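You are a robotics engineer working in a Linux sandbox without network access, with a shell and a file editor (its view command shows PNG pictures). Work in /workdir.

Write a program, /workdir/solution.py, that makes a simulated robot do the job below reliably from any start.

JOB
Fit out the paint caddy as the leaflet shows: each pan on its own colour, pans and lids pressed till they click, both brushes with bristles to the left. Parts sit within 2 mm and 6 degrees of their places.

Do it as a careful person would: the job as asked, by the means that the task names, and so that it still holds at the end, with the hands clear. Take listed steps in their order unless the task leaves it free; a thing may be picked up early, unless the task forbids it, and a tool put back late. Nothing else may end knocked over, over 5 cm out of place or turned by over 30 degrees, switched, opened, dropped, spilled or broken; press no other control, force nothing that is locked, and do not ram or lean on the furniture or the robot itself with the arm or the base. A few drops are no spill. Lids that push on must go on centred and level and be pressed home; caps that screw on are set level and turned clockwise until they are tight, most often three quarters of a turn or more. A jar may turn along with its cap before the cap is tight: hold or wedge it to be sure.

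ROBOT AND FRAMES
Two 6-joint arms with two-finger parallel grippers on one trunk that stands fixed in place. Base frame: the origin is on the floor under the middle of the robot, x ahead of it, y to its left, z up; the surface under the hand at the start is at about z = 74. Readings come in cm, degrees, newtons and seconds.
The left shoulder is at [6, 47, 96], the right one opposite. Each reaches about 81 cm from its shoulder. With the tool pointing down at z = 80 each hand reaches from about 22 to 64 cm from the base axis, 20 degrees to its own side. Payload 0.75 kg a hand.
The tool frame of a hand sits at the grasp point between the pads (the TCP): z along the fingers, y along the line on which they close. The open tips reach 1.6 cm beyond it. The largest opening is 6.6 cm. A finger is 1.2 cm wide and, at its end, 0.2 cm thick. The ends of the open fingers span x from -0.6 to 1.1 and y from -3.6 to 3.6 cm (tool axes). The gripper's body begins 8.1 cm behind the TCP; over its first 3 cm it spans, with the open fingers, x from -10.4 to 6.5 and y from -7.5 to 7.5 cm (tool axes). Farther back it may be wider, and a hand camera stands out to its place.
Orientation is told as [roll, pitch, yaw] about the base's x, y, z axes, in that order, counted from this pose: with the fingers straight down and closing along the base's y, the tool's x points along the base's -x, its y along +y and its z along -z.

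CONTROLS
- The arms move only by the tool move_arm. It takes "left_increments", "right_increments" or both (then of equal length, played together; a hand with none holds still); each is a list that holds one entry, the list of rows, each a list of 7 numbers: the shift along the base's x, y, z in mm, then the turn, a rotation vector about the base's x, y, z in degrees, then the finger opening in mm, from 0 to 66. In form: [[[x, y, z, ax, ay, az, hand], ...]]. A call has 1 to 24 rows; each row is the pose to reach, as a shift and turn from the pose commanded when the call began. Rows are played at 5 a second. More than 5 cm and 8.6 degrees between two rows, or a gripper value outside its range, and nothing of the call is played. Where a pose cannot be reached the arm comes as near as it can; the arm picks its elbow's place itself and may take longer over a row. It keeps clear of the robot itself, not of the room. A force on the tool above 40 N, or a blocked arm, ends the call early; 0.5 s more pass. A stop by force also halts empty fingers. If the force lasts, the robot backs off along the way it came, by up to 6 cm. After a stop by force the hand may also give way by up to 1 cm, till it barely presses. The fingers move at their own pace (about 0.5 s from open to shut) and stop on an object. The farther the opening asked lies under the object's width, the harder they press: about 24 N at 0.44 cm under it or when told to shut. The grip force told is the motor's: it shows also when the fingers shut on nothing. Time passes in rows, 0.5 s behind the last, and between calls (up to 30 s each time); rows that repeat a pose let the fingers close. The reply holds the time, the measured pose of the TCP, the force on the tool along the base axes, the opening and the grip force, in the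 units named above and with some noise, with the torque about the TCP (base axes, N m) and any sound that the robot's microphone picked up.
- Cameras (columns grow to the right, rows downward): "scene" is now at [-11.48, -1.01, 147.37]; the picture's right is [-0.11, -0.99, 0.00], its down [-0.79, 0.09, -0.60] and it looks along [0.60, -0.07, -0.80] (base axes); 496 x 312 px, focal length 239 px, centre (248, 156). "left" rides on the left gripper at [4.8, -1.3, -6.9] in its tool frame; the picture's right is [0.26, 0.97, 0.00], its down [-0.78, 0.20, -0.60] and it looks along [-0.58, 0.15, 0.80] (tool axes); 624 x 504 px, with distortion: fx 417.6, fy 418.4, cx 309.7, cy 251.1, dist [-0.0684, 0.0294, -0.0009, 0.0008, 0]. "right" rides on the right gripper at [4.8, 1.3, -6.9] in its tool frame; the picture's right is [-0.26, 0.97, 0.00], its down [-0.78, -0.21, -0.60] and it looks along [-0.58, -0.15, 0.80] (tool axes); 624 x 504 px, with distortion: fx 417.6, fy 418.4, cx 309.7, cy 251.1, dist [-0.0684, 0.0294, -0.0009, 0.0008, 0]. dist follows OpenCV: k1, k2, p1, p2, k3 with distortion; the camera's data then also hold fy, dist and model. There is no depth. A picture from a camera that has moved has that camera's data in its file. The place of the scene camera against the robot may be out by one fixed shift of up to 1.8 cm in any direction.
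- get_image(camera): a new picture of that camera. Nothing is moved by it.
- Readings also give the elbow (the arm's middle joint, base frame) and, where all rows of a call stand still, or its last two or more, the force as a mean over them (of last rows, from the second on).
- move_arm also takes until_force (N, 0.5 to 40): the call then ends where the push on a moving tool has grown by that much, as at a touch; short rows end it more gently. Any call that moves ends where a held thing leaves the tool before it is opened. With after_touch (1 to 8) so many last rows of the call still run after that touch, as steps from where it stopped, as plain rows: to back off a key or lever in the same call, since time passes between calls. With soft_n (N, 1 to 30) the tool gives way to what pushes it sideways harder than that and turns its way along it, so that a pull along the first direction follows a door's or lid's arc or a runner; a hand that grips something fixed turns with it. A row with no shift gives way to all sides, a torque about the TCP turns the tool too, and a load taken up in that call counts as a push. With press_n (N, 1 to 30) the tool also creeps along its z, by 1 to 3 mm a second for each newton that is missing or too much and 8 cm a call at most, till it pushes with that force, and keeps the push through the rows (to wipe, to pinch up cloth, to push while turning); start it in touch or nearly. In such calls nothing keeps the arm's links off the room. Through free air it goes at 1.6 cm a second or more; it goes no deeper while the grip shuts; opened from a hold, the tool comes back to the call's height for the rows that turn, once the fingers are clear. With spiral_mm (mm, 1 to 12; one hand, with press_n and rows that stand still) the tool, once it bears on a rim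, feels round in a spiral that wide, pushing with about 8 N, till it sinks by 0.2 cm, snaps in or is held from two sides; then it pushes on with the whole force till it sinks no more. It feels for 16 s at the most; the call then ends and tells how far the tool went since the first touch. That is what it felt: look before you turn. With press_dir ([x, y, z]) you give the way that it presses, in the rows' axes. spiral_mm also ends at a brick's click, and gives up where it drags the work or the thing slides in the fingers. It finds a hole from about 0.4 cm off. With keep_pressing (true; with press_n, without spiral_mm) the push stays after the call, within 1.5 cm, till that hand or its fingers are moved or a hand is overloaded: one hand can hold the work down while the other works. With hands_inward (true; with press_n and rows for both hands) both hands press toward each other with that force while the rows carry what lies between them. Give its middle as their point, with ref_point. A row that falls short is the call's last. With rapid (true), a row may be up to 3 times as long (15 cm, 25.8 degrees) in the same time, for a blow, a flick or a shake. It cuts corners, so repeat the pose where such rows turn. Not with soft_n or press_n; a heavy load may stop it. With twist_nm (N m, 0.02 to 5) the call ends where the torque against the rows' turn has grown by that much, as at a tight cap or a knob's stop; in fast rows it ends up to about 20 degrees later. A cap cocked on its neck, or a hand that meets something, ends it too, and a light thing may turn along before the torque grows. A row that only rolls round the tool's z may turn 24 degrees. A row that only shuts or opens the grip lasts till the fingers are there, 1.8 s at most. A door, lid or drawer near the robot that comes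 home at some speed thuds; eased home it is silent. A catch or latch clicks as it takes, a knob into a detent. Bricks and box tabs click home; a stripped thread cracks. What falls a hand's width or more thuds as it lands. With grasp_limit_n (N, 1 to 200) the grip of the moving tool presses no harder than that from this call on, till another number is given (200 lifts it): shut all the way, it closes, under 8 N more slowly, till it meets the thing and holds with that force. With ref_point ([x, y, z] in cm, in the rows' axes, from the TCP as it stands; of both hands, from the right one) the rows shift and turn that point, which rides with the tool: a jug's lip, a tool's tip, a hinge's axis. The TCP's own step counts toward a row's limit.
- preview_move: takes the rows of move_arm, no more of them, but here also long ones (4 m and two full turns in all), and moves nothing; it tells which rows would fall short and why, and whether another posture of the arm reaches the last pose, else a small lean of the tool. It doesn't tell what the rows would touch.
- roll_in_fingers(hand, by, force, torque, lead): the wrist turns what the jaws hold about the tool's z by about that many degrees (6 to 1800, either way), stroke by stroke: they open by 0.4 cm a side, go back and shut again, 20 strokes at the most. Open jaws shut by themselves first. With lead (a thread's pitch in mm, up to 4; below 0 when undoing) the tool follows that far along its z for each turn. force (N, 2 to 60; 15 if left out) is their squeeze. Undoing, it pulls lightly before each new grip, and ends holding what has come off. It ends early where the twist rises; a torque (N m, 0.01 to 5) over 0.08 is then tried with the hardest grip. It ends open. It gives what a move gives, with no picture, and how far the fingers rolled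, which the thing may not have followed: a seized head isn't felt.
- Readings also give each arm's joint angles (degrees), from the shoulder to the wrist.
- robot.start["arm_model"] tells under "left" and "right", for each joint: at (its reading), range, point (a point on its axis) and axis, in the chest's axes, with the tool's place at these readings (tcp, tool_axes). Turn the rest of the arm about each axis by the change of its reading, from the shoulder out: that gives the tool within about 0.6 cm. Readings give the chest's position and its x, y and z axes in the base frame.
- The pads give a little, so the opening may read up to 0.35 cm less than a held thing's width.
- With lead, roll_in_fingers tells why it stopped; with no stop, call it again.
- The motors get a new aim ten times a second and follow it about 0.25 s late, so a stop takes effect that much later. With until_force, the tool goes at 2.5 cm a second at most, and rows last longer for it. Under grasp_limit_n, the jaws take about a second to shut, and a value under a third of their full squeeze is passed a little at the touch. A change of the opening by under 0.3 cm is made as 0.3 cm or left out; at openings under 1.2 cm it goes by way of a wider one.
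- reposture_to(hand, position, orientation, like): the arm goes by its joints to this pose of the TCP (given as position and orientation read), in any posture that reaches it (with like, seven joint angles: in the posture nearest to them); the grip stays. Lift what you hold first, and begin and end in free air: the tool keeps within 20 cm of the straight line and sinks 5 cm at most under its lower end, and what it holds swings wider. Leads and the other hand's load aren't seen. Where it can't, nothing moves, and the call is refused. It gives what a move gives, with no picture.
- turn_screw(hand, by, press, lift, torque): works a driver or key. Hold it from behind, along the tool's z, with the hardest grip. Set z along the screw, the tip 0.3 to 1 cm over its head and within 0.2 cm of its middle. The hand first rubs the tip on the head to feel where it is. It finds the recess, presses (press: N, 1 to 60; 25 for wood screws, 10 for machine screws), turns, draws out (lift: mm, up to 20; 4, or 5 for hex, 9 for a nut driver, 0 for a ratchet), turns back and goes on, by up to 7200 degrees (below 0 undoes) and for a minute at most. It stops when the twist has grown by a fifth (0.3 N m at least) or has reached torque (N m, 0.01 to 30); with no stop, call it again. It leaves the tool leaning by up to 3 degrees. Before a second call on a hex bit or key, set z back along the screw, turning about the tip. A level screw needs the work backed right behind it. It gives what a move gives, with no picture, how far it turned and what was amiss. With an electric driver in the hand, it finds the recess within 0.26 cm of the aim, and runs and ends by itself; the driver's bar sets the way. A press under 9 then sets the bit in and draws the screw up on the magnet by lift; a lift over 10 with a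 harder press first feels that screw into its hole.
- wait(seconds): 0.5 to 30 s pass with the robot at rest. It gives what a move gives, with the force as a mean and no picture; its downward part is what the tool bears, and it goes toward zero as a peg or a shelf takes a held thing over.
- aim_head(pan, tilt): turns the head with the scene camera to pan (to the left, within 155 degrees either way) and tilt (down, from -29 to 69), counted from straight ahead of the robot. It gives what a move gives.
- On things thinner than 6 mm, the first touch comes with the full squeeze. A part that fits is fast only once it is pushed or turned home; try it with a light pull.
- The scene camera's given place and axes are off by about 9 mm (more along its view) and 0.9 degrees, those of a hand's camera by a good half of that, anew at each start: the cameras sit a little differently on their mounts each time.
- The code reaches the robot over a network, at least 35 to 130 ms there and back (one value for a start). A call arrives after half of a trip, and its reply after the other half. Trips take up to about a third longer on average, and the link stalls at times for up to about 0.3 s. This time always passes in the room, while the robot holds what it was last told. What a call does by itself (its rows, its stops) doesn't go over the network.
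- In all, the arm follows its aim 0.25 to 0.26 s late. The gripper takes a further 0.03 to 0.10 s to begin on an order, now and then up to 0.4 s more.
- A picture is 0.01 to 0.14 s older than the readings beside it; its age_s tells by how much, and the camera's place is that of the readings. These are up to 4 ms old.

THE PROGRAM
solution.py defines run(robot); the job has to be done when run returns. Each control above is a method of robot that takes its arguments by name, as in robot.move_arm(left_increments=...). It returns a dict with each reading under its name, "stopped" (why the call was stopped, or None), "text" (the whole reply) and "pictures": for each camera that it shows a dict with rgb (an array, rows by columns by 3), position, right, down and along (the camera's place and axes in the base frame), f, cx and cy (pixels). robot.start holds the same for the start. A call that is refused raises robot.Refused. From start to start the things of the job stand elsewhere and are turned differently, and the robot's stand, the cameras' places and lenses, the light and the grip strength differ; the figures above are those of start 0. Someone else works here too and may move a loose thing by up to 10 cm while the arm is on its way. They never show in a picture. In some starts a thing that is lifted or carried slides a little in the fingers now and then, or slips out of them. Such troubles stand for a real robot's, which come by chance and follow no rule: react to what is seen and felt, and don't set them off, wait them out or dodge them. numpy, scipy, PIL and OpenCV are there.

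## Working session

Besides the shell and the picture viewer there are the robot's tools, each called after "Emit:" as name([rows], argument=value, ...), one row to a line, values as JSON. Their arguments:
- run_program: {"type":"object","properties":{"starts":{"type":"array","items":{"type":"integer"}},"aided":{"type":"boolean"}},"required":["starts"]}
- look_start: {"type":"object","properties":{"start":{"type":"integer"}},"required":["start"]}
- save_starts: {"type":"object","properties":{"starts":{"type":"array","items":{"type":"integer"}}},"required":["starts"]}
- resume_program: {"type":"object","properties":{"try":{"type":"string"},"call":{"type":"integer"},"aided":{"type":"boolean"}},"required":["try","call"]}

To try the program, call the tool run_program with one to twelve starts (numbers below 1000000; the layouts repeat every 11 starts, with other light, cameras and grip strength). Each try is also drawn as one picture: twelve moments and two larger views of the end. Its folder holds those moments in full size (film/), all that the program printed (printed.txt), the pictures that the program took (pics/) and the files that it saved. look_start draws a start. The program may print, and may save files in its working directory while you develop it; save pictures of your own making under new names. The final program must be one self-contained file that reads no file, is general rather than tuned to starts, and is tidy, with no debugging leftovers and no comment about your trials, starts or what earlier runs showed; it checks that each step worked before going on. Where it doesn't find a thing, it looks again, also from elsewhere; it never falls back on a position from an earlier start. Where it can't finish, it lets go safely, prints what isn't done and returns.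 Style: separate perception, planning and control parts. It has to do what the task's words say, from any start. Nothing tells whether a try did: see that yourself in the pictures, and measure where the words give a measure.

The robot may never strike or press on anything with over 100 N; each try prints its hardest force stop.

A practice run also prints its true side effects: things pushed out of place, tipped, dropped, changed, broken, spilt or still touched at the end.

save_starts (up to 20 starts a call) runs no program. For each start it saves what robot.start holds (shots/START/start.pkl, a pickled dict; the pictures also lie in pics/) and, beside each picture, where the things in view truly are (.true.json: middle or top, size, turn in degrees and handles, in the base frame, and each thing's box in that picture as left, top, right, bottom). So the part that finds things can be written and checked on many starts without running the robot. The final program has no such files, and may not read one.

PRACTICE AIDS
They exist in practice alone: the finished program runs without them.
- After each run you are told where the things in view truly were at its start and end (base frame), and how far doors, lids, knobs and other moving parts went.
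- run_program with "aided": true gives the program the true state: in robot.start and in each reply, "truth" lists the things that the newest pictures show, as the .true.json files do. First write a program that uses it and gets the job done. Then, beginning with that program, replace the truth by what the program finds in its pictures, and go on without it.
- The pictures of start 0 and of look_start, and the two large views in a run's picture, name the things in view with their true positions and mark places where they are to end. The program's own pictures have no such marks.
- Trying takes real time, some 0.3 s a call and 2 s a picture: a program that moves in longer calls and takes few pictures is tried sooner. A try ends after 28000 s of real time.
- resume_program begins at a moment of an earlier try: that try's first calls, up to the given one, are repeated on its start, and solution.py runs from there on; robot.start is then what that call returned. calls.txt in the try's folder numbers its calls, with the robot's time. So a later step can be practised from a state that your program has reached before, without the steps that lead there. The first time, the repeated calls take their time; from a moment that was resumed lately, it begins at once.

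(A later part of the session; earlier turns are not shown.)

```bash
cd /workdir && cat src/h_plan.py
```

```text
# ======================================================================================
# Planning: grips, free spots and the caddy's way
# ======================================================================================

TIP = np.array([0.3, 0.0, 1.6])         # the middle between the fingertips
TIP_HEIGHT = {"cup": 1.3, "lid": 0.3}   # above a part's underside
USUAL_TIP_HEIGHT = 0.9
HEADROOM = 2.2                          # between what the hand carries and the highest thing
HOVER = 8.0
LEANS = (0, 8, 15, 21, 26, 30, 34, 38, 41, 44)
HOME = (33.7, 2.2, -90.0)               # where the left arm reaches all slots, and the right one the wells and clips
CADDY_FRICTION = 9.0                    # N
FRICTION_RADIUS = 12.0
PLATFORM = np.array([(-30.0, -70.0, 60.0), (17.0, 70.0, 84.0)])


def box_distance(points, frame, box):
    local = carry(inverse(frame), points)
    return np.linalg.norm(np.maximum(np.maximum(box[0] - local, local - box[1]), 0), axis=-1)


def part_distance(points, part):
    if part.kind == "brush":
        return box_distance(points, part.pose, np.array([(-7.5, -2.6, -2.0), (7.5, 2.6, 0.6)]))
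    if part.kind not in ROUND:
        return box_distance(points, part.pose, body_of(part.kind))
    radius, height, _ = ROUND[part.kind]
    local = points - part.place
    return np.hypot(np.maximum(np.hypot(local[..., 0], local[..., 1]) - radius, 0), np.maximum(local[..., 2] - height, 0))


class World:
    """What the pictures have shown: the caddy, the leaflet, the loose parts and the places that are filled."""

    def __init__(self):
        self.caddy = self.leaflet = None
        self.parts, self.filled = [], []

    def note(self, found):
        for part in found:
            old = [other for other in self.parts if other.overlaps(part)]
            if not any(other.distance < 0.7 * part.distance and np.linalg.norm(other.place - part.place) < 1 for other in old):
                self.parts = [other for other in self.parts if other not in old] + [part]

    def forget(self, part):
        self.parts = [other for other in self.parts if other is not part]

    def off_fixtures(self, points):
        """How far the points lie from the robot's platform and from the leaflet."""
        distance = box_distance(points, np.eye(4), PLATFORM)
        if self.leaflet is not None:
            width, height, lean = LEAFLET
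            sheet = np.array([(0, -width / 2, 0), (height, width / 2, height)])
            distance = np.minimum(distance, box_distance(points, self.leaflet @ pose(rotation=turn([0, lean, 0])), sheet) - 1)
        return distance

    def off_things(self, points, but=()):
        """How far the points lie from all that stands on the table, the caddy left out."""
        middle = points.mean(0)
        span = np.linalg.norm(points - middle, axis=1).max() + 15
        near = [part for part in self.parts if part not in but and np.linalg.norm(part.place - middle) < span]
        return np.min([self.off_fixtures(points)] + [part_distance(points, part) for part in near], axis=0)

    def clearance(self, points, but=()):
        board = np.array([(*-BOARD, -BOARD_THICK), (*BOARD, 0)])
        boxes = [board, np.array([(-9.2, -8.7, 0), (-1.8, -3.6, CLIP_TOP)])] + [place.box for place in self.filled]
        return min(self.off_things(points, but).min(), *(box_distance(points, self.caddy, box).min() for box in boxes))

    def skyline(self):
        return max([TABLE_Z + ROUND["cup"][1]] + [CADDY_Z + place.box[1, 2] for place in self.filled])


@dataclass
class Grip:
    """A way to take a part: the tool's pose, the part's pose in the tool's frame and its width between the fingers."""
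    arm: Arm
    tool: np.ndarray
    held: np.ndarray
    width: float
    cost: float = 0.0
    skew: float = 0.0
    margin: float = 1.6

    @property
    def opening(self):
        return min(self.width + self.margin, WIDE_OPEN)

    def backed(self, distance):
        return self.tool @ pose((0, 0, -distance))


def leaning(frame, tip, pitch, roll=0.0):
    """The tool with its tips at this point of a frame, facing along its x and leaning forward and to the left."""
    return frame @ pose(tip, turn([roll, 0, 0]) @ turn([0, -pitch, 0]) @ TOOL_DOWN) @ pose(-TIP)


def stretch(arm, tool):
    """How far the wrist lies from the shoulder."""
    return np.linalg.norm(tool[:3, 3] - WRIST_TO_TOOL * tool[:3, 2] - arm.chain.shoulder)


def strain(arm, tool):
    """A cost for a pose that stretches the arm, twists its wrist or turns the hand far from how it is."""
    yaw = yaw_of(tool[:3, :3] @ TOOL_DOWN)
    return (max(stretch(arm, tool) - 55, 0) ** 2 / 8 + (wrapped(yaw - bearing_from(arm, tool[:3, 3])) / 100) ** 4
            + abs(wrapped(yaw - yaw_of(arm.pose[:3, :3] @ TOOL_DOWN))) / 400)


def standing_grips(arm, part, final):
    """Grips on a part that stands on the table. A final one suits putting it in; the rest only moving it."""
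    if part.kind in ROUND:
        ways = [(bearing_from(arm, part.place) + swing, 0, 2 * ROUND[part.kind][0]) for swing in range(-150, 151, 15)]
    else:
        ways = [(yaw_of(part.pose) + 90 * quarter + skew, skew, 2 * PAN[1 - quarter % 2])
                for quarter in range(0, 4, 1 + final) for skew in ((0,) if final else (0, -8, 8, -15, 15, -21, 21))]
    for yaw, skew, width in ways:
        frame = flat_pose(*part.place[:2], TABLE_Z, yaw)
        for pitch in (0,) if final else (*LEANS, -10, -20):
            sine = np.sin(np.radians(pitch))
            tool = leaning(frame, (0.3 * sine, 0, max(TIP_HEIGHT.get(part.kind, USUAL_TIP_HEIGHT if final else 0.7), 0.25 + 0.55 * abs(sine))), pitch)
            turned = flat_pose(0, 0, 0, 0 if part.kind in ROUND or width > 3 else 90)
            yield Grip(arm, tool, inverse(tool) @ frame @ turned, width, (pitch / 20) ** 2 + abs(skew) / 8, abs(skew))


def brush_grips(arm, part):
    frame, depth = flat_pose(*part.place, yaw_of(part.pose)), min(0.45, part.place[2] - TABLE_Z - 0.28)
    for pitch in LEANS[1:-3]:
        for roll in LEANS:
            for side in (1, -1):
                tool = leaning(frame, (-0.2, 0, 0), pitch, side * roll) @ pose((0, 0, depth))
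                held = inverse(tool) @ frame @ pose(rotation=turn([side * roll, 0, 0]))
                yield Grip(arm, tool, held, 1.1, (pitch / 20) ** 2 + (roll / 22) ** 2, margin=1.6 - roll / 80)


def seated_grip(arm, kind, lying):
    """The plain grip on a part that lies at this pose in or on its place."""
    frame = flat_pose(*lying[:3, 3], yaw_of(lying))
    if kind == "brush":
        tool = leaning(frame, (-0.2, 0, 0), LEANS[1]) @ pose((0, 0, 0.45))
    else:
        tool = leaning(frame, (0, 0, TIP_HEIGHT.get(kind, USUAL_TIP_HEIGHT)), 0)
    return Grip(arm, tool, inverse(tool) @ frame, 2 * body_of(kind)[1, 1], margin=1.2)


def best_grip(arms, part, world, final):
    """The easiest grip for which an arm has reach and room, or None."""
    if part.kind == "brush":
        grips = [grip for arm in arms for grip in brush_grips(arm, part)]
    else:
        grips = [grip for arm in arms for grip in standing_grips(arm, part, final)]
    but = [other for other in world.parts if other is part or other.kind == part.kind == "brush"]
    rated = [(grip.cost + strain(grip.arm, grip.tool), k) for k, grip in enumerate(grips) if stretch(grip.arm, grip.tool) < 59.6]
    best = (np.inf, None)
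    for cost, k in sorted(rated):
        if cost >= best[0]:
            break
        grip = grips[k]
        points = hand_points(grip.opening)
        if carry(grip.tool, points)[:, 2].min() < TABLE_Z + 0.05:
            continue
        room = min(world.clearance(carry(grip.backed(back), points), but) for back in (0, 1.5, 4, HOVER))
        room = min(room, carry(grip.tool, points[points[:, 2] < -3])[:, 2].min() - TABLE_Z - 0.5)
        cost += 3 * max(1.2 - room, 0) ** 2
        angles = grip.arm.chain.posture(grip.tool) if room > 0.2 else None
        if angles is not None and grip.arm.reaches(grip.backed(HOVER)):
            best = min(best, (cost + max(angles[SHOULDER] - 66, 0) ** 2 / 4, grip), key=lambda item: item[0])
    return best[1]


def lifted(arm, tool, rise):
    """The pose raised by this much, and drawn in toward the shoulder where the arm would not reach it."""
    inward = unit(arm.chain.shoulder - tool[:3, 3]) * (1, 1, 0)
    options = [shifted(tool, rise * UP + step * inward) for step in (0, 0.5, 1, 2)]
    return next((option for option in options if arm.reaches(option)), tool)


def route(arm, world, goal, points):
    """Stops on the way to a goal that keep these points of the hand and its load over the things and off the fixtures."""
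    def lacking(tool):
        return max(world.skyline() + HEADROOM - carry(tool, points)[:, 2].min(), 0)

    ends = [arm.pose, goal]
    first, last = (lifted(arm, end, lacking(end)) for end in ends)
    dip = max(lacking(arm.chain.forward(angles)) for angles in arm.path_to(last, arm.chain.solve(first, arm.angles), 4.2))
    first, last = (lifted(arm, end, dip) for end in (first, last))
    before = [first] * int(first[2, 3] > ends[0][2, 3] + 0.3)
    after = [last] * int(last[2, 3] > goal[2, 3] + 0.3) + [goal]
    needed = min(2.0, *(world.off_fixtures(carry(end, points)).min() - 0.2 for end in ends))
    path = arm.path_through(before + after)
    middle = arm.chain.forward(path[len(path) // 2])
    detours = [shifted(middle, shift) for shift in ((-7, 0, 2), (7, 0, 5), (-14, 0, 5), (12, 0, 10))]
    options = []
    for stops in [before + after] + [before + [detour] + after for detour in detours if arm.reaches(detour)]:
        room = min(world.off_fixtures(carry(arm.chain.forward(angles), points)).min() for angles in arm.path_through(stops))
        if room >= needed:
            return stops
        options.append((room, stops))
    return max(options, key=lambda option: option[0])[1]


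def caddy_way(caddy):
    """Poses, a small step apart, that draw the caddy in to where it has room, turn it, and draw it home."""
    start = np.r_[caddy[:2, 3], yaw_of(caddy)]
    end = np.r_[HOME[:2], start[2] + wrapped(HOME[2] - start[2])]
    spread = np.abs(heading(np.linspace(start[2], end[2], 30))[:, :2]) @ BOARD
    pivot = (max(HOME[0], PLATFORM[1, 0] + 2.0 + spread.max()), HOME[1])
    stops = [start, np.r_[pivot, start[2]], np.r_[pivot, end[2]], end]
    steps = [step for a, b in zip(stops, stops[1:])
             for step in np.linspace(a, b, int(np.linalg.norm((b - a) / (1, 1, 3.5))) + 2)[1:]]
    return [flat_pose(x, y, CADDY_Z, yaw) for x, y, yaw in steps]


def is_home(caddy, slack=1.0):
    return np.linalg.norm(caddy[:2, 3] - HOME[:2]) < 1.2 * slack and abs(wrapped(yaw_of(caddy) - HOME[2])) < 4 * slack


def off_way(way, points):
    return np.min([off_caddy(step, points) for step in way], axis=0)


def parts_in_way(world):
    """The loose parts that the caddy would sweep up, or that would lie hard against it at home."""
    way = caddy_way(world.caddy)
    return [part for part in world.parts if part.kind != "brush"
            and (off_way(way, part.place) < min(3.6, off_caddy(world.caddy, part.place) - 0.3) or off_caddy(way[-1], part.place) < 4.2)]


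def free_spot(grip, part, final_arm, world, way):
    """The tool's pose for setting a gripped part down where it has room and the final arm reaches it well, or None."""
    points = table_points((27, -57), (57, 59), 1.5)
    reach = np.linalg.norm((points - final_arm.chain.shoulder)[:, :2], axis=1)
    room = np.minimum(world.off_things(points, [part]), off_way(way, points) - 1)
    cost = np.linalg.norm(points - part.place, axis=1) / 15 + np.maximum(5.5 - room, 0) + np.maximum(reach - 52, 0) / 3
    hand = hand_points(grip.opening)
    for k in np.argsort(np.where((room > 3.8) & (reach > 31) & (reach < 58), cost, np.inf))[:60]:
        if not (room[k] > 3.8 and 31 < reach[k] < 58):
            break
        for swing in (0, -30, 30):
            yaw = bearing_from(grip.arm, points[k]) + swing - yaw_of(grip.tool[:3, :3] @ TOOL_DOWN)
            tool = flat_pose(*points[k, :2], 0, yaw) @ shifted(grip.tool, -part.place * (1, 1, 0))
            if (stretch(grip.arm, tool) < 59 and world.clearance(carry(tool, hand), [part]) > 1
                    and grip.arm.reaches(tool) and grip.arm.reaches(shifted(tool, 5 * UP))):
                return tool
    return None


def pinches(filled):
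    """Tool poses, in the caddy's frame, with the fingertips in two empty slots that have a third between them; and their cost."""
    for colour in COLOURS[1:5] + COLOURS[7:11]:
        if any(place.kind in SLOTS and 1 < np.linalg.norm(SLOTS[place.kind] - SLOTS[colour]) < 4 for place in filled):
            continue
        for yaw in (90, -90):
            for pitch in (0, 10, 20, 30):
                depth = RECESS - 0.5 * np.sin(np.radians(pitch))
                yield leaning(flat_pose(*SLOTS[colour], 0, yaw), (0, 0, -depth), pitch), pitch / 10 + np.linalg.norm(SLOTS[colour]) / 2


def drag_path(arm, world, pinch, way):
    """The arm's joint angles for as much of the way as it can follow with this pinch."""
    path, hand = [], hand_points(6.0)
    for step in way:
        angles = arm.chain.posture(step @ pinch) if stretch(arm, step @ pinch) < 59.2 else None
        if angles is None or (path and np.abs(angles - path[-1]).max() > 30) or world.off_things(carry(step @ pinch, hand)).min() < 0.5:
            break
        path.append(angles)
    return path


def best_drag(arms, world):
    """The arm and the pinch that take the caddy farthest along its way in one go."""
    way = [world.caddy] + caddy_way(world.caddy)
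    rated = []
    for arm in arms:
        for pinch, cost in pinches(world.filled):
            steps = next((k for k, step in enumerate(way) if stretch(arm, step @ pinch) > 59.2), len(way))
            rated.append((cost - steps, steps, arm, pinch))
    best = (np.inf, None)
    for bound, most, arm, pinch in sorted(rated, key=lambda item: item[0]):
        if bound >= best[0]:
            break
        path = drag_path(arm, world, pinch, way)
        if len(path) > 2 and arm.reaches(world.caddy @ pinch @ pose((0, 0, -HOVER))):
            cost = bound + most - len(path) + max(abs(path[-1][ROLL]) - 120, 0) / 15
            best = min(best, (cost, (arm, pinch)), key=lambda item: item[0])
    return best[1]


def drag_loads(way, count):
    """The force and torque that friction on the table asks for at each step of the way."""
    steps = np.array([gap(a, b) for a, b in zip(way, way[1:count])])
    slides = unit(np.c_[steps[:, :2], np.radians(steps[:, 5]) * FRICTION_RADIUS]) * CADDY_FRICTION
    loads = np.zeros((count, 6))
    loads[1:, [0, 1, 5]] = slides * (1, 1, FRICTION_RADIUS / 100)
    return loads
```

```bash
cd /workdir && cat src/b_shapes.py src/c_view.py
```

```text
# ======================================================================================
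# Shapes of the things
# ======================================================================================

TABLE_Z = 74.0
BOARD = np.array([15.6, 9.25])          # half sizes; the caddy's frame lies in its top face
BOARD_THICK = 1.8
CADDY_Z = TABLE_Z + BOARD_THICK
RECESS = 0.5                            # depth of slots and wells
SLOT = np.array([1.04, 1.63])
LABEL = np.array([0.81, 1.39])
WELL_RADIUS = 2.04
PAN = np.array([1.0, 1.6])
PAN_HEIGHT = 1.5
PAINT = np.array([0.9, 1.5])
PAN_BAND = (0.53, 1.29)
COLOURS = ["white", "yellow", "orange", "red", "pink", "purple", "blue", "teal", "green", "gold", "brown", "black"]
SLOTS = {name: np.array([-13.3 + 2.9 * (i % 6), 5.95 if i < 6 else -0.05]) for i, name in enumerate(COLOURS)}
ROUND = {"dish": (1.97, 1.78, 1.69), "cup": (1.99, 3.58, 1.7), "lid": (2.33, 1.1, 0)}   # radius, height, bore
HANDLE = ([-7.2, -3.3, 0.5, 0.55, 2.35], [0.36, 0.55, 0.55, 0.39, 0.39])                # places and radii
FERRULE = (2.34, 5.34)
RACK_Z = TABLE_Z + 2.0                  # the height of a brush's axis on its rack
RACK_RISE = 1.42                        # how much higher that is than on the table
CLIPS = [(-5.5, -4.65), (-5.5, -7.65)]
CLIP_TOP = 1.35
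WELLS = {"dish": [(6.4, -1.75), (12.2, -1.75)], "cup": [(6.4, 5.75), (12.2, 5.75)]}
LID_DEPTH = 0.8
LEAFLET = (42.0, 29.7, 30.0)            # width, height, backward lean

# Colours as they show when the table top shows as "table".
PALETTE = dict(
    table=(170, 170, 170), wood=(112, 72, 52), wall=(62, 40, 30), floor=(150, 152, 160), rim=(190, 195, 210),
    white=(195, 200, 220), yellow=(198, 172, 24), orange=(188, 101, 34), red=(152, 32, 37), pink=(188, 111, 158),
    purple=(82, 46, 138), blue=(40, 64, 170), teal=(37, 125, 147), green=(58, 116, 60), gold=(148, 122, 56),
    brown=(86, 55, 46), black=(30, 31, 35), side=(140, 142, 152), shade=(150, 140, 125),
    dish=(200, 203, 220), cup=(110, 112, 120), lid=(42, 90, 165), brush=(145, 30, 36), steel=(150, 150, 155),
    bristle=(125, 78, 50), dull=(75, 66, 56), dim=(110, 100, 85))
SHADOW = np.array([0.68, 0.63, 0.54])   # what a full shadow leaves of red, green and blue
DARK_LEVEL = 15.0
BLOOM = 0.002                           # how far a pan's bright rim seems to spread, for each cm it is away


@dataclass(frozen=True, eq=False)
class Place:
    """Where a part belongs: its pose in the caddy's frame, how deep it goes in, and the arm that puts it there."""
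    kind: str
    pose: np.ndarray
    depth: float
    side: str

    @property
    def buried(self):
        return RECESS + 0.1 if self.pose[2, 3] < 0 else -1.0

    @property
    def clicks(self):
        return self.kind in COLOURS or self.kind == "lid"

    @property
    def base(self):
        """The place of the part that this one sits on, if any."""
        return next((other for other in PLACES if self.kind == "lid" and other.kind == "cup"
                     and np.allclose(other.pose[:2, 3], self.pose[:2, 3])), None)

    @property
    def box(self):
        return np.sort(carry(self.pose, body_of(self.kind)), axis=0) + [[-0.08], [0.08]]


PLACES = ([Place(colour, flat_pose(*SLOTS[colour], -RECESS, 0), RECESS, "left") for colour in COLOURS]
          + [Place(kind, flat_pose(*well, -RECESS, 180), RECESS, "right") for kind in WELLS for well in WELLS[kind]]
          + [Place("lid", flat_pose(*well, ROUND["cup"][1] - RECESS - LID_DEPTH, 180), LID_DEPTH, "right") for well in WELLS["cup"]]
          + [Place("brush", flat_pose(*clip, 1.05, 180), 0.85, "right") for clip in CLIPS])


def body_of(kind):
    """The lowest and the highest corner of the box round a part, in its own frame."""
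    if kind == "brush":
        return np.array([(-7.5, -0.55, -0.55), (7.5, 0.55, 0.55)])
    half, height = ((ROUND[kind][0],) * 2, ROUND[kind][1]) if kind in ROUND else (PAN, PAN_HEIGHT)
    return np.array([(-half[0], -half[1], 0), (*half, height)])


def hull_of(kind):
    """Points that span a part's body."""
    if kind not in ROUND:
        return box_corners(*body_of(kind))
    ring = ROUND[kind][0] * heading(np.arange(12) * 30.0)
    return np.r_[ring, ring + ROUND[kind][1] * UP]


def tone(colour):
    return np.log(np.asarray(PALETTE[colour] if isinstance(colour, str) else colour, np.float32) + DARK_LEVEL)


@dataclass
class Edges:
    """Points on a thing's edges, with the way along and across each and the step in tone across it (0: any step)."""
    points: np.ndarray
    along: np.ndarray
    across: np.ndarray
    step: np.ndarray

    def where(self, keep):
        return Edges(self.points[keep], self.along[keep], self.across[keep], self.step[keep])

    def moved(self, t):
        return Edges(carry(t, self.points), self.along @ t[:3, :3].T, self.across @ t[:3, :3].T, self.step)

    def response(self, steps):
        """How strongly steps in tone, a row of them for each point, show its edge; and how strongly they should."""
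        size = np.linalg.norm(self.step, axis=1)
        return (np.where(size[:, None] > 0, np.einsum("ijk,ik->ij", steps, unit(self.step)), np.linalg.norm(steps, axis=2)),
                np.where(size > 0, np.minimum(size, 0.9), 0.35))

    def facing(self, eye):
        """How far the eye stands out to the outer side of each level edge, for each cm of its height."""
        sight = eye - self.points
        return (sight * self.across).sum(1) / np.maximum(sight[:, 2], 0.1)


def joined(parts):
    return Edges(*(np.concatenate([getattr(p, name) for p in parts]) for name in ("points", "along", "across", "step")))


def make_edges(points, along, across, inner, outer):
    points = np.asarray(points, float)
    step = 0 if outer is None else tone(outer) - tone(inner)
    return Edges(points, *(np.broadcast_to(np.asarray(v, float), points.shape) for v in (along, across, step)))


def line_edges(start, end, across, inner, outer, spacing):
    start, end = np.array(start, float), np.array(end, float)
    count = max(2, int(np.linalg.norm(end - start) / spacing) + 1)
    return make_edges(np.linspace(start, end, count), unit(end - start), across, inner, outer)


def rectangle_edges(middle, half, z, inner, outer, spacing=0.3, corner=0.15):
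    sides = []
    for out in np.array([(1, 0, 0), (-1, 0, 0), (0, 1, 0), (0, -1, 0)], float):
        centre = np.r_[middle, z] + out * np.r_[half, 0]
        run = np.cross(UP, out) * np.r_[half - corner, 0]
        sides.append(line_edges(centre - run, centre + run, out, inner, outer, spacing))
    return joined(sides)


def circle_edges(middle, radius, z, inner, outer, count=48):
    out = heading(np.arange(count) * 360.0 / count)
    return make_edges(np.r_[middle, z] + radius * out, np.cross(UP, out), out, inner, outer)


def hidden_by_boxes(points, eye, boxes):
    """Which lines of sight from the points to the eye pass through one of the (low, high) boxes."""
    hidden = np.zeros(len(points), bool)
    sight = eye - points + 1e-9
    for low, high in boxes:
        a, b = (np.asarray(low) - points) / sight, (np.asarray(high) - points) / sight
        enter, leave = np.minimum(a, b).max(1), np.maximum(a, b).min(1)
        hidden |= (enter < leave) & (leave > 0) & (enter < 1)
    return hidden


def grid(middle, half, z, count):
    x, y = np.meshgrid(np.linspace(-half[0], half[0], count[0]), np.linspace(-half[1], half[1], count[1]))
    return np.c_[x.ravel() + middle[0], y.ravel() + middle[1], np.full(x.size, z)]


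def pan_edges(colour, eye, ground):
    """The borders of a pan's paint, of its top and of the band round its sides."""
    top = rectangle_edges((0, 0), PAN, PAN_HEIGHT, "rim", ground, 0.2)
    parts = [top.where(top.facing(eye) < 0)]
    if colour == "white":
        brink = rectangle_edges((0, 0), PAN, PAN_HEIGHT, "rim", "side", 0.2)
        foot = rectangle_edges((0, 0), PAN, 0, "side", None if ground is None else "shade", 0.2)
        return joined(parts + [brink.where(brink.facing(eye) >= 0), foot.where(foot.facing(eye) > 0.25)])
    parts = [rectangle_edges((0, 0), PAINT - BLOOM * (np.linalg.norm(eye) - 10), PAN_HEIGHT, colour, "rim", 0.2, 0.2)]
    for z, way in zip(PAN_BAND, (-1, 1)):
        ring = rectangle_edges((0, 0), PAN, z, colour, "rim", 0.25)
        ring = ring.where(ring.facing(eye) > 0.25)
        parts.append(Edges(ring.points, ring.along, ring.across * 0 + way * UP, ring.step))
    return joined(parts)


def held_white_edges(eye):
    """The edges of the white pan that show between the fingers, where its top lies in shade and its near side is bright."""
    near = np.sign(eye[0])
    crossing = [(1, 0.18, "side", "dull"), (1, PAN_HEIGHT, "side", "rim"), (0.8, PAN_HEIGHT, "side", "rim"), (-1, PAN_HEIGHT, "rim", None)]
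    parts = [line_edges((near * x, -1.45, z), (near * x, 1.45, z), (near * np.sign(x), 0, 0), *tones, 0.2) for x, z, *tones in crossing]
    return joined(parts + [line_edges((near, y, 0.3), (near, y, 1.4), (0, y, 0), "rim", "black", 0.07) for y in (-1.62, 1.62)])


def round_edges(kind, eye, ground):
    """The outline of a cup, dish or lid, and the borders of an open rim."""
    radius, height, bore = ROUND[kind]
    ground = {"cup": None, "lid": ground and "dim"}.get(kind, ground)
    top = circle_edges((0, 0), radius, height, kind, ground)
    foot = circle_edges((0, 0), radius, 0, kind, ground if kind == "lid" else None)
    parts = [top.where(top.facing(eye) < 0), foot.where(foot.facing(eye) > 0.05)]
    if np.hypot(*eye[:2]) > radius + 0.25 * eye[2]:
        for way in (-1, 1):
            out = heading(np.degrees(np.arctan2(eye[1], eye[0]) + way * np.arccos(radius / np.hypot(*eye[:2]))))
            parts.append(line_edges(radius * out + 0.2 * UP, radius * out + (height - 0.2) * UP, out,
                                    kind, ground if kind == "lid" else None, 0.4))
    if bore:
        shade = "side" if kind == "dish" else None
        brink, mouth = circle_edges((0, 0), radius, height, kind, shade), circle_edges((0, 0), bore, height, kind, shade)
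        parts += [brink.where(brink.facing(eye) > 0.05), Edges(mouth.points, mouth.along, -mouth.across, mouth.step)]
    return joined(parts)


def brush_edges(eye):
    """The outline of a brush's handle and the ends of its ferrule; the bristles point along x."""
    xs = np.r_[np.arange(-7.0, 0.3, 0.25), np.arange(0.9, 2.2, 0.25)]
    radii = np.interp(xs, *HANDLE)
    toward = unit(eye * [0, 1, 1])
    side = np.cross(toward, (1, 0, 0))
    sine = radii / np.linalg.norm(eye[1:])
    parts = [make_edges(np.outer(xs, (1, 0, 0)) + radii[:, None] * (np.outer(sine, toward) + way * side),
                        (1, 0, 0), way * side, "brush", "dull") for way in (-1, 1)]
    angles = np.radians(np.linspace(-50, 50, 7))[:, None]
    out, around = np.cos(angles) * toward + np.sin(angles) * side, np.cos(angles) * side - np.sin(angles) * toward
    parts += [make_edges((FERRULE[0], 0, 0) + 0.4 * out, around, (1, 0, 0), "brush", "steel"),
              make_edges((FERRULE[1], 0, 0) + 0.4 * out, around, (1, 0, 0), "steel", "bristle")]
    return joined(parts)


def part_shape(kind, ground="table", buried=-1.0, held=False):
    """The function that gives a part's edges, above the height to which it is buried, as seen from an eye.

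    A part's frame lies in its underside, a brush's in its middle.
    """
    def shape(eye):
        if kind == "brush":
            return brush_edges(eye)
        if kind == "white" and held:
            edges = held_white_edges(eye)
        else:
            edges = (round_edges if kind in ROUND else pan_edges)(kind, eye, ground)
        return edges.where(edges.points[:, 2] > buried)
    return shape


def landmark_edges(place, eye):
    """The edges of a seated part that tell where the caddy is."""
    if place.kind in ("dish", "lid"):
        edges = round_edges(place.kind, carry(inverse(place.pose), eye), None)
        return [edges.where(edges.points[:, 2] == ROUND[place.kind][1]).moved(place.pose)]
    if place.kind in COLOURS[1:]:
        return [rectangle_edges((0, 0), PAINT, PAN_HEIGHT, place.kind, "rim").moved(place.pose)]
    return []


def caddy_edges(eye, filled=()):
    """The caddy's edges that show from the eye, with parts in these places."""
    rim = rectangle_edges((0, 0), BOARD, 0, "wood", "table", 0.5, 0.3)
    foot = rectangle_edges((0, 0), BOARD, -BOARD_THICK, "wall", "table", 0.7, 0.3)
    parts = [rim.where(rim.facing(eye) < -0.03), foot.where(foot.facing(eye) > 0.1)]
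    for colour, middle in SLOTS.items():
        if any(place.kind == colour for place in filled):
            continue
        floor = [rectangle_edges(middle, SLOT, -RECESS, "floor", "wall")]
        if colour != "white":
            floor.append(rectangle_edges(middle, LABEL, -RECESS, colour, "floor", corner=0.3))
        floor = joined(floor)
        passing = floor.points + (eye - floor.points) * RECESS / (eye[2] + RECESS)
        parts.append(floor.where((np.abs(passing[:, :2] - middle) - SLOT).max(1) < -0.08))
        near = rectangle_edges(middle, SLOT, 0, "floor", "wood")
        far = rectangle_edges(middle, SLOT, 0, "wall", "wood")
        over_label = rectangle_edges(middle, SLOT, 0, colour, "wood", corner=0.6)
        slant = near.facing(eye) * RECESS
        parts += [near.where((slant > 0.01) & (slant < 0.14)), far.where(slant < -0.15)]
        if colour not in ("brown", "orange"):
            parts.append(over_label.where(over_label.facing(eye) * RECESS > 0.3))
    for middle in WELLS["dish"] + WELLS["cup"]:
        lip = circle_edges(middle, WELL_RADIUS, 0, "wall", "wood")
        bottom = circle_edges(middle, WELL_RADIUS, -RECESS, "wood", "wall")
        parts += [lip.where(lip.facing(eye) < -0.25), bottom.where(bottom.facing(eye) < -0.25)]
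    owned = [(None, joined(parts))] + [(place, edges) for place in filled for edges in landmark_edges(place, eye)]
    return joined([edges.where(~hidden_by_boxes(edges.points, eye, [place.box for place in filled if place is not owner]))
                   for owner, edges in owned])


def caddy_patches(filled=()):
    """Points inside the caddy's coloured areas and round it, and their tones."""
    seated = [place.kind for place in filled]
    patches = [(grid(SLOTS[c], LABEL * 0.6, PAN_HEIGHT - RECESS if c in seated else -RECESS, (3, 4)), c) for c in COLOURS]
    patches += [(grid((-6, y), (8.5, 0), 0, (20, 1)), "wood") for y in (2.95, -3.0)]
    patches += [(grid((9.3, 0), (5.5, 8), 0, (6, 8)), "wood"),
                (rectangle_edges((0, 0), BOARD - 0.5, 0, "wood", "wood", 1.0).points, "wood"),
                (rectangle_edges((0, 0), BOARD + 1.0, -BOARD_THICK / 2, "wood", "wood", 1.0).points, "table")]
    return coloured(patches)


def coloured(patches):
    return (np.concatenate([points for points, _ in patches]),
            np.concatenate([np.tile(tone(colour), (len(points), 1)) for points, colour in patches]))


def finger_hulls(opening):
    """Convex bodies, in the tool's frame, that hold the fingers."""
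    blade = [(x, y, 1.6) for x in (-0.1, 0.9) for y in (0, 0.2)] + \
            [(x, y, -4.6) for x in (-1.35, 2.45) for y in (0, 1.75)]
    root = box_corners((-1.35, 0.05, -6.0), (2.75, 2.0, -4.6))
    return [(np.array(body) + (0, opening / 2, 0)) * (1, side, 1) for side in (-1, 1) for body in (blade, root)]


def hand_points(opening):
    """Points all over the fingers and the front of the gripper's body, in the tool's frame."""
    points = [grid((-1.95, 0), (8.45, 7.5), z, (9, 8)) for z in (-8.1, -11.1)] + [grid((4.8, 0), (1.7, 3.0), -6.0, (2, 4))]
    for z in (1.6, 1.0, 0.3, -0.5, -1.5, -2.5, -3.5, -4.6, -6.0):
        back, front, thick = (np.interp(z, (-4.6, 1.6), ends) for ends in ((-1.35, -0.15), (2.45, 0.9), (1.75, 0.2)))
        points += [grid(((back + front) / 2, side * (opening + thick) / 2), ((front - back) / 2, thick / 2), z, (3, 2))
                   for side in (-1, 1)]
    return np.concatenate(points)


# ======================================================================================
# Perception: pictures, and fitting a shape to one
# ======================================================================================

def table_colour(rgb):
    """The colour of the lit table top in a picture that shows much of it."""
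    pixels = cv2.resize(rgb, None, fx=0.25, fy=0.25, interpolation=cv2.INTER_AREA).reshape(-1, 3).astype(float)
    red, green, blue = pixels.T + 1
    pale = pixels[(red / green < 1.4) & (green / blue < 1.55) & (green / blue > 1.0) & (green > 60)]
    pale = pale if len(pale) >= 200 else pixels
    low, high = np.percentile(pale[:, 1], [45, 85])
    return np.median(pale[(pale[:, 1] >= low) & (pale[:, 1] <= high)], axis=0)


def chroma(tones):
    return tones - tones.mean(-1, keepdims=True)


def camera_pose(picture):
    axes = np.array([picture["right"], picture["down"], picture["along"]], float).T
    return pose(picture["position"], Rotation.from_matrix(axes).as_matrix())


class View:
    """One picture, with its colours evened out by the table's, and the camera's lens and pose."""

    def __init__(self, picture, white):
        self.rgb = picture["rgb"].astype(np.float32) * (np.float32(PALETTE["table"]) / np.float32(white))
        self.smooth = cv2.GaussianBlur(self.rgb, (0, 0), 0.8)
        self.pose = camera_pose(picture)
        self.focal = np.array([picture["f"], picture.get("fy", picture["f"])], float)
        self.centre = np.array([picture["cx"], picture["cy"]], float) - 0.5
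        self.dist = np.array(picture.get("dist", np.zeros(5)), float)
        self.clear = np.zeros(self.rgb.shape[:2], np.uint8)
        self.clear[3:-3, 3:-3] = 1

    @property
    def eye(self):
        return self.pose[:3, 3]

    def seen_from(self, camera):
        other = copy.copy(self)
        other.pose = camera
        return other

    def unmasked(self):
        other = copy.copy(self)
        other.clear = np.pad(np.ones_like(self.clear[6:, 6:]), 3)
        return other

    def project(self, points):
        local = (np.asarray(points, float) - self.eye) @ self.pose[:3, :3]
        depth = np.maximum(local[..., 2], 0.05)
        x, y = local[..., 0] / depth, local[..., 1] / depth
        r2 = np.minimum(x * x + y * y, 1.5)
        k1, k2, p1, p2, k3 = self.dist
        gain = 1 + r2 * (k1 + r2 * (k2 + r2 * k3))
        x0, y0 = np.clip(x, -1.2, 1.2), np.clip(y, -1.2, 1.2)
        bent = np.stack([x * gain + 2 * p1 * x0 * y0 + p2 * (r2 + 2 * x0 * x0),
                         y * gain + p1 * (r2 + 2 * y0 * y0) + 2 * p2 * x0 * y0], -1)
        return bent * self.focal + self.centre

    def rays(self, pixels):
        lens = np.array([[self.focal[0], 0, self.centre[0]], [0, self.focal[1], self.centre[1]], [0, 0, 1]])
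        flat = cv2.undistortPoints(np.asarray(pixels, float).reshape(-1, 1, 2), lens, self.dist).reshape(-1, 2)
        return unit(np.c_[flat, np.ones(len(flat))] @ self.pose[:3, :3].T)

    def on_level(self, pixels, z):
        rays = self.rays(pixels)
        return self.eye + rays * ((z - self.eye[2]) / np.minimum(rays[:, 2], -1e-3))[:, None]

    def blank(self, corners, margin=7):
        """Leaves out the part of the picture that a convex body covers."""
        corners = np.asarray(corners, float)
        share = np.linspace(0, 1, 6)[:, None, None, None]
        points = (corners[None, :, None] * share + corners[None, None] * (1 - share)).reshape(-1, 3)
        points = points[(points - self.eye) @ self.pose[:3, 2] > 0.4]
        if len(points) > 2:
            hull = cv2.convexHull(self.project(points).round().astype(np.int32))
            cv2.fillConvexPoly(self.clear, hull, 0)
            cv2.polylines(self.clear, [hull], True, 0, 2 * margin + 1)

    def sample(self, image, pixels, how=cv2.INTER_LINEAR):
        pixels = np.asarray(pixels, np.float32)
        table = pixels.reshape(-1, pixels.shape[-2], 2)
        values = cv2.remap(image, table[..., 0], table[..., 1], how, borderMode=cv2.BORDER_CONSTANT)
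        return values.reshape(pixels.shape[:-1] + image.shape[2:])

    def shows(self, pixels):
        return self.sample(self.clear, pixels, cv2.INTER_NEAREST) > 0


@dataclass
class Fit:
    """A thing's pose in one picture, the share that agrees of its edge points that show, their number, and the pose's covariance."""
    pose: np.ndarray
    share: float = 0.0
    count: int = 0
    covariance: np.ndarray = None


def edge_lines(view, edges):
    """Where the edge points fall in the picture, and the way across the edge there."""
    pixels = view.project(edges.points)
    along = unit(view.project(edges.points + 0.01 * edges.along) - pixels)
    normal = np.c_[along[:, 1], -along[:, 0]]
    outward = view.project(edges.points + 0.01 * edges.across) - pixels
    return pixels, normal * np.sign((normal * outward).sum(1) + 1e-12)[:, None]


def find_edges(view, edges, pixels, normal, reach):
    """Looks across each edge for its step in tone. Gives how far off it lies, and whether there is one."""
    offsets = np.arange(-reach - 2, reach + 2.1, 0.5)
    profile = view.sample(view.smooth, pixels[:, None] + offsets[None, :, None] * normal[:, None]) + DARK_LEVEL
    level = profile.mean(1, keepdims=True)
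    level = 0.5 * (level + level.mean(2, keepdims=True))
    steps, offsets = (profile[:, 5:] - profile[:, :-5]) / level, (offsets[5:] + offsets[:-5]) / 2
    rise, size = edges.response(steps)
    inner = rise[:, 1:-1]
    peaks = np.where((inner >= rise[:, :-2]) & (inner >= rise[:, 2:]), inner, 0)
    merit = np.minimum(peaks, 0.7 * size[:, None]) * (1 - 0.45 * (offsets[1:-1] / (reach + 1)) ** 2) + 0.05 * peaks
    row, best = np.arange(len(pixels)), merit.argmax(1) + 1
    before, top, after = rise[row, best - 1], rise[row, best], rise[row, best + 1]
    offset = offsets[best] + 0.25 * np.clip((before - after) / np.minimum(before - 2 * top + after, -1e-6), -1, 1)
    return offset, peaks[row, best - 1] > np.maximum(0.2 * size, 0.04)


def fit_edges(view, shape, start, prior, reaches=(8, 6, 4, 3, 2), anchor=None):
    """Moves a shape, from the start pose on, till its edges lie on the picture's.

    shape(eye) gives the edges that show from a point in the thing's own frame. The prior tells how far
    (cm along and degrees about the base's axes) the pose may lie from the anchor, or else from the start.
    """
    anchor = start if anchor is None else anchor
    current, weight = start, np.diag(1 / np.asarray(prior, float) ** 2)
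    fit = Fit(start)
    for reach in reaches:
        own = shape(carry(inverse(current), view.eye))
        if len(own.points):
            own = own.where(view.shows(view.project(carry(current, own.points))))
        if len(own.points) < 8:
            return Fit(start)
        pixels, normal = edge_lines(view, own.moved(current))
        offset, found = find_edges(view, own, pixels, normal, reach)
        target = pixels + offset[:, None] * normal
        for _ in range(4):
            points = carry(current, own.points)
            pixels = view.project(points)
            miss = ((target - pixels) * normal).sum(1)
            slope = np.stack([((view.project(points + 0.01 * axis) - pixels) * normal).sum(1) * 100 for axis in np.eye(3)], 1)
            jacobian = np.c_[slope, np.cross(points - current[:3, 3], slope) * np.pi / 180]
            trust = found / (1 + (miss / (0.25 * reach)) ** 2) ** 2
            information = (jacobian.T * trust) @ jacobian + weight
            current = advanced(current, np.linalg.solve(
                information, (jacobian.T * trust) @ miss + weight @ gap(current, anchor)))
        agree = found & (np.abs(miss) < 1.2)
        fit = Fit(current, agree.mean(), len(agree), np.linalg.inv(information))
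    return fit


def best_fit(view, shape, starts, prior, reaches, anchor=None, enough=0.92):
    best = Fit(starts[0])
    for start in starts:
        if best.share < enough:
            best = max(best, fit_edges(view, shape, start, prior, reaches, anchor), key=lambda fit: fit.share)
    return best


def likeness(seen, wanted):
    """From 1 where the tones seen suit the one wanted, in light or shade, down to -0.6."""
    darker = (seen - wanted).mean(-1)
    off = np.linalg.norm(chroma(seen - wanted), axis=-1) + 0.4 * np.maximum(np.abs(darker + 0.25) - 0.5, 0)
    return np.clip(1 - off / (0.2 + 0.25 * np.linalg.norm(chroma(wanted))), -0.6, 1)


def match_patches(view, patches, start, span, spins=(0,), scales=(1,), stride=3):
    """The pose, within span pixels of the start, at which a thing's coloured patches suit the picture best."""
    points, wanted = patches
    small = cv2.resize(view.rgb, None, fx=1 / stride, fy=1 / stride, interpolation=cv2.INTER_AREA)
    clear = cv2.resize(view.clear, small.shape[1::-1], interpolation=cv2.INTER_NEAREST) > 0
    seen = np.log(small + DARK_LEVEL)
    kinds, which = np.unique(wanted, axis=0, return_inverse=True)
    steps = int(np.ceil(span / stride))
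    gains = np.zeros((len(kinds), seen.shape[0] + 4 * steps + 2, seen.shape[1] + 4 * steps + 2), np.float32)
    pad = 2 * steps + 1
    for k, kind in enumerate(kinds):
        gains[k, pad:-pad, pad:-pad] = likeness(seen, kind) * clear
    best = (-np.inf, start)
    for spin in spins:
        for scale in scales:
            trial = pose(view.eye + (start[:3, 3] - view.eye) * scale, turn([0, 0, spin]) @ start[:3, :3])
            cells = ((view.project(carry(trial, points)) + 0.5) / stride).astype(int) + pad
            inside = ((cells >= steps) & (cells < np.array(gains.shape[:0:-1]) - steps)).all(1)
            score = np.zeros((2 * steps + 1, 2 * steps + 1), np.float32)
            for (x, y), k in zip(cells[inside], which.ravel()[inside]):
                score += gains[k, y - steps:y + steps + 1, x - steps:x + steps + 1]
            if inside.any() and score.max() > best[0]:
                shift = (np.array(np.unravel_index(score.argmax(), score.shape))[::-1] - steps) * stride
                middle = view.project(carry(trial, points[inside]).mean(0))
                old, new = view.rays([middle, middle + shift])
                swing = turn(np.degrees(np.cross(old, new)))
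                best = (score.max(), pose(view.eye + swing @ (trial[:3, 3] - view.eye), swing @ trial[:3, :3]))
    return best[1], best[0]
```

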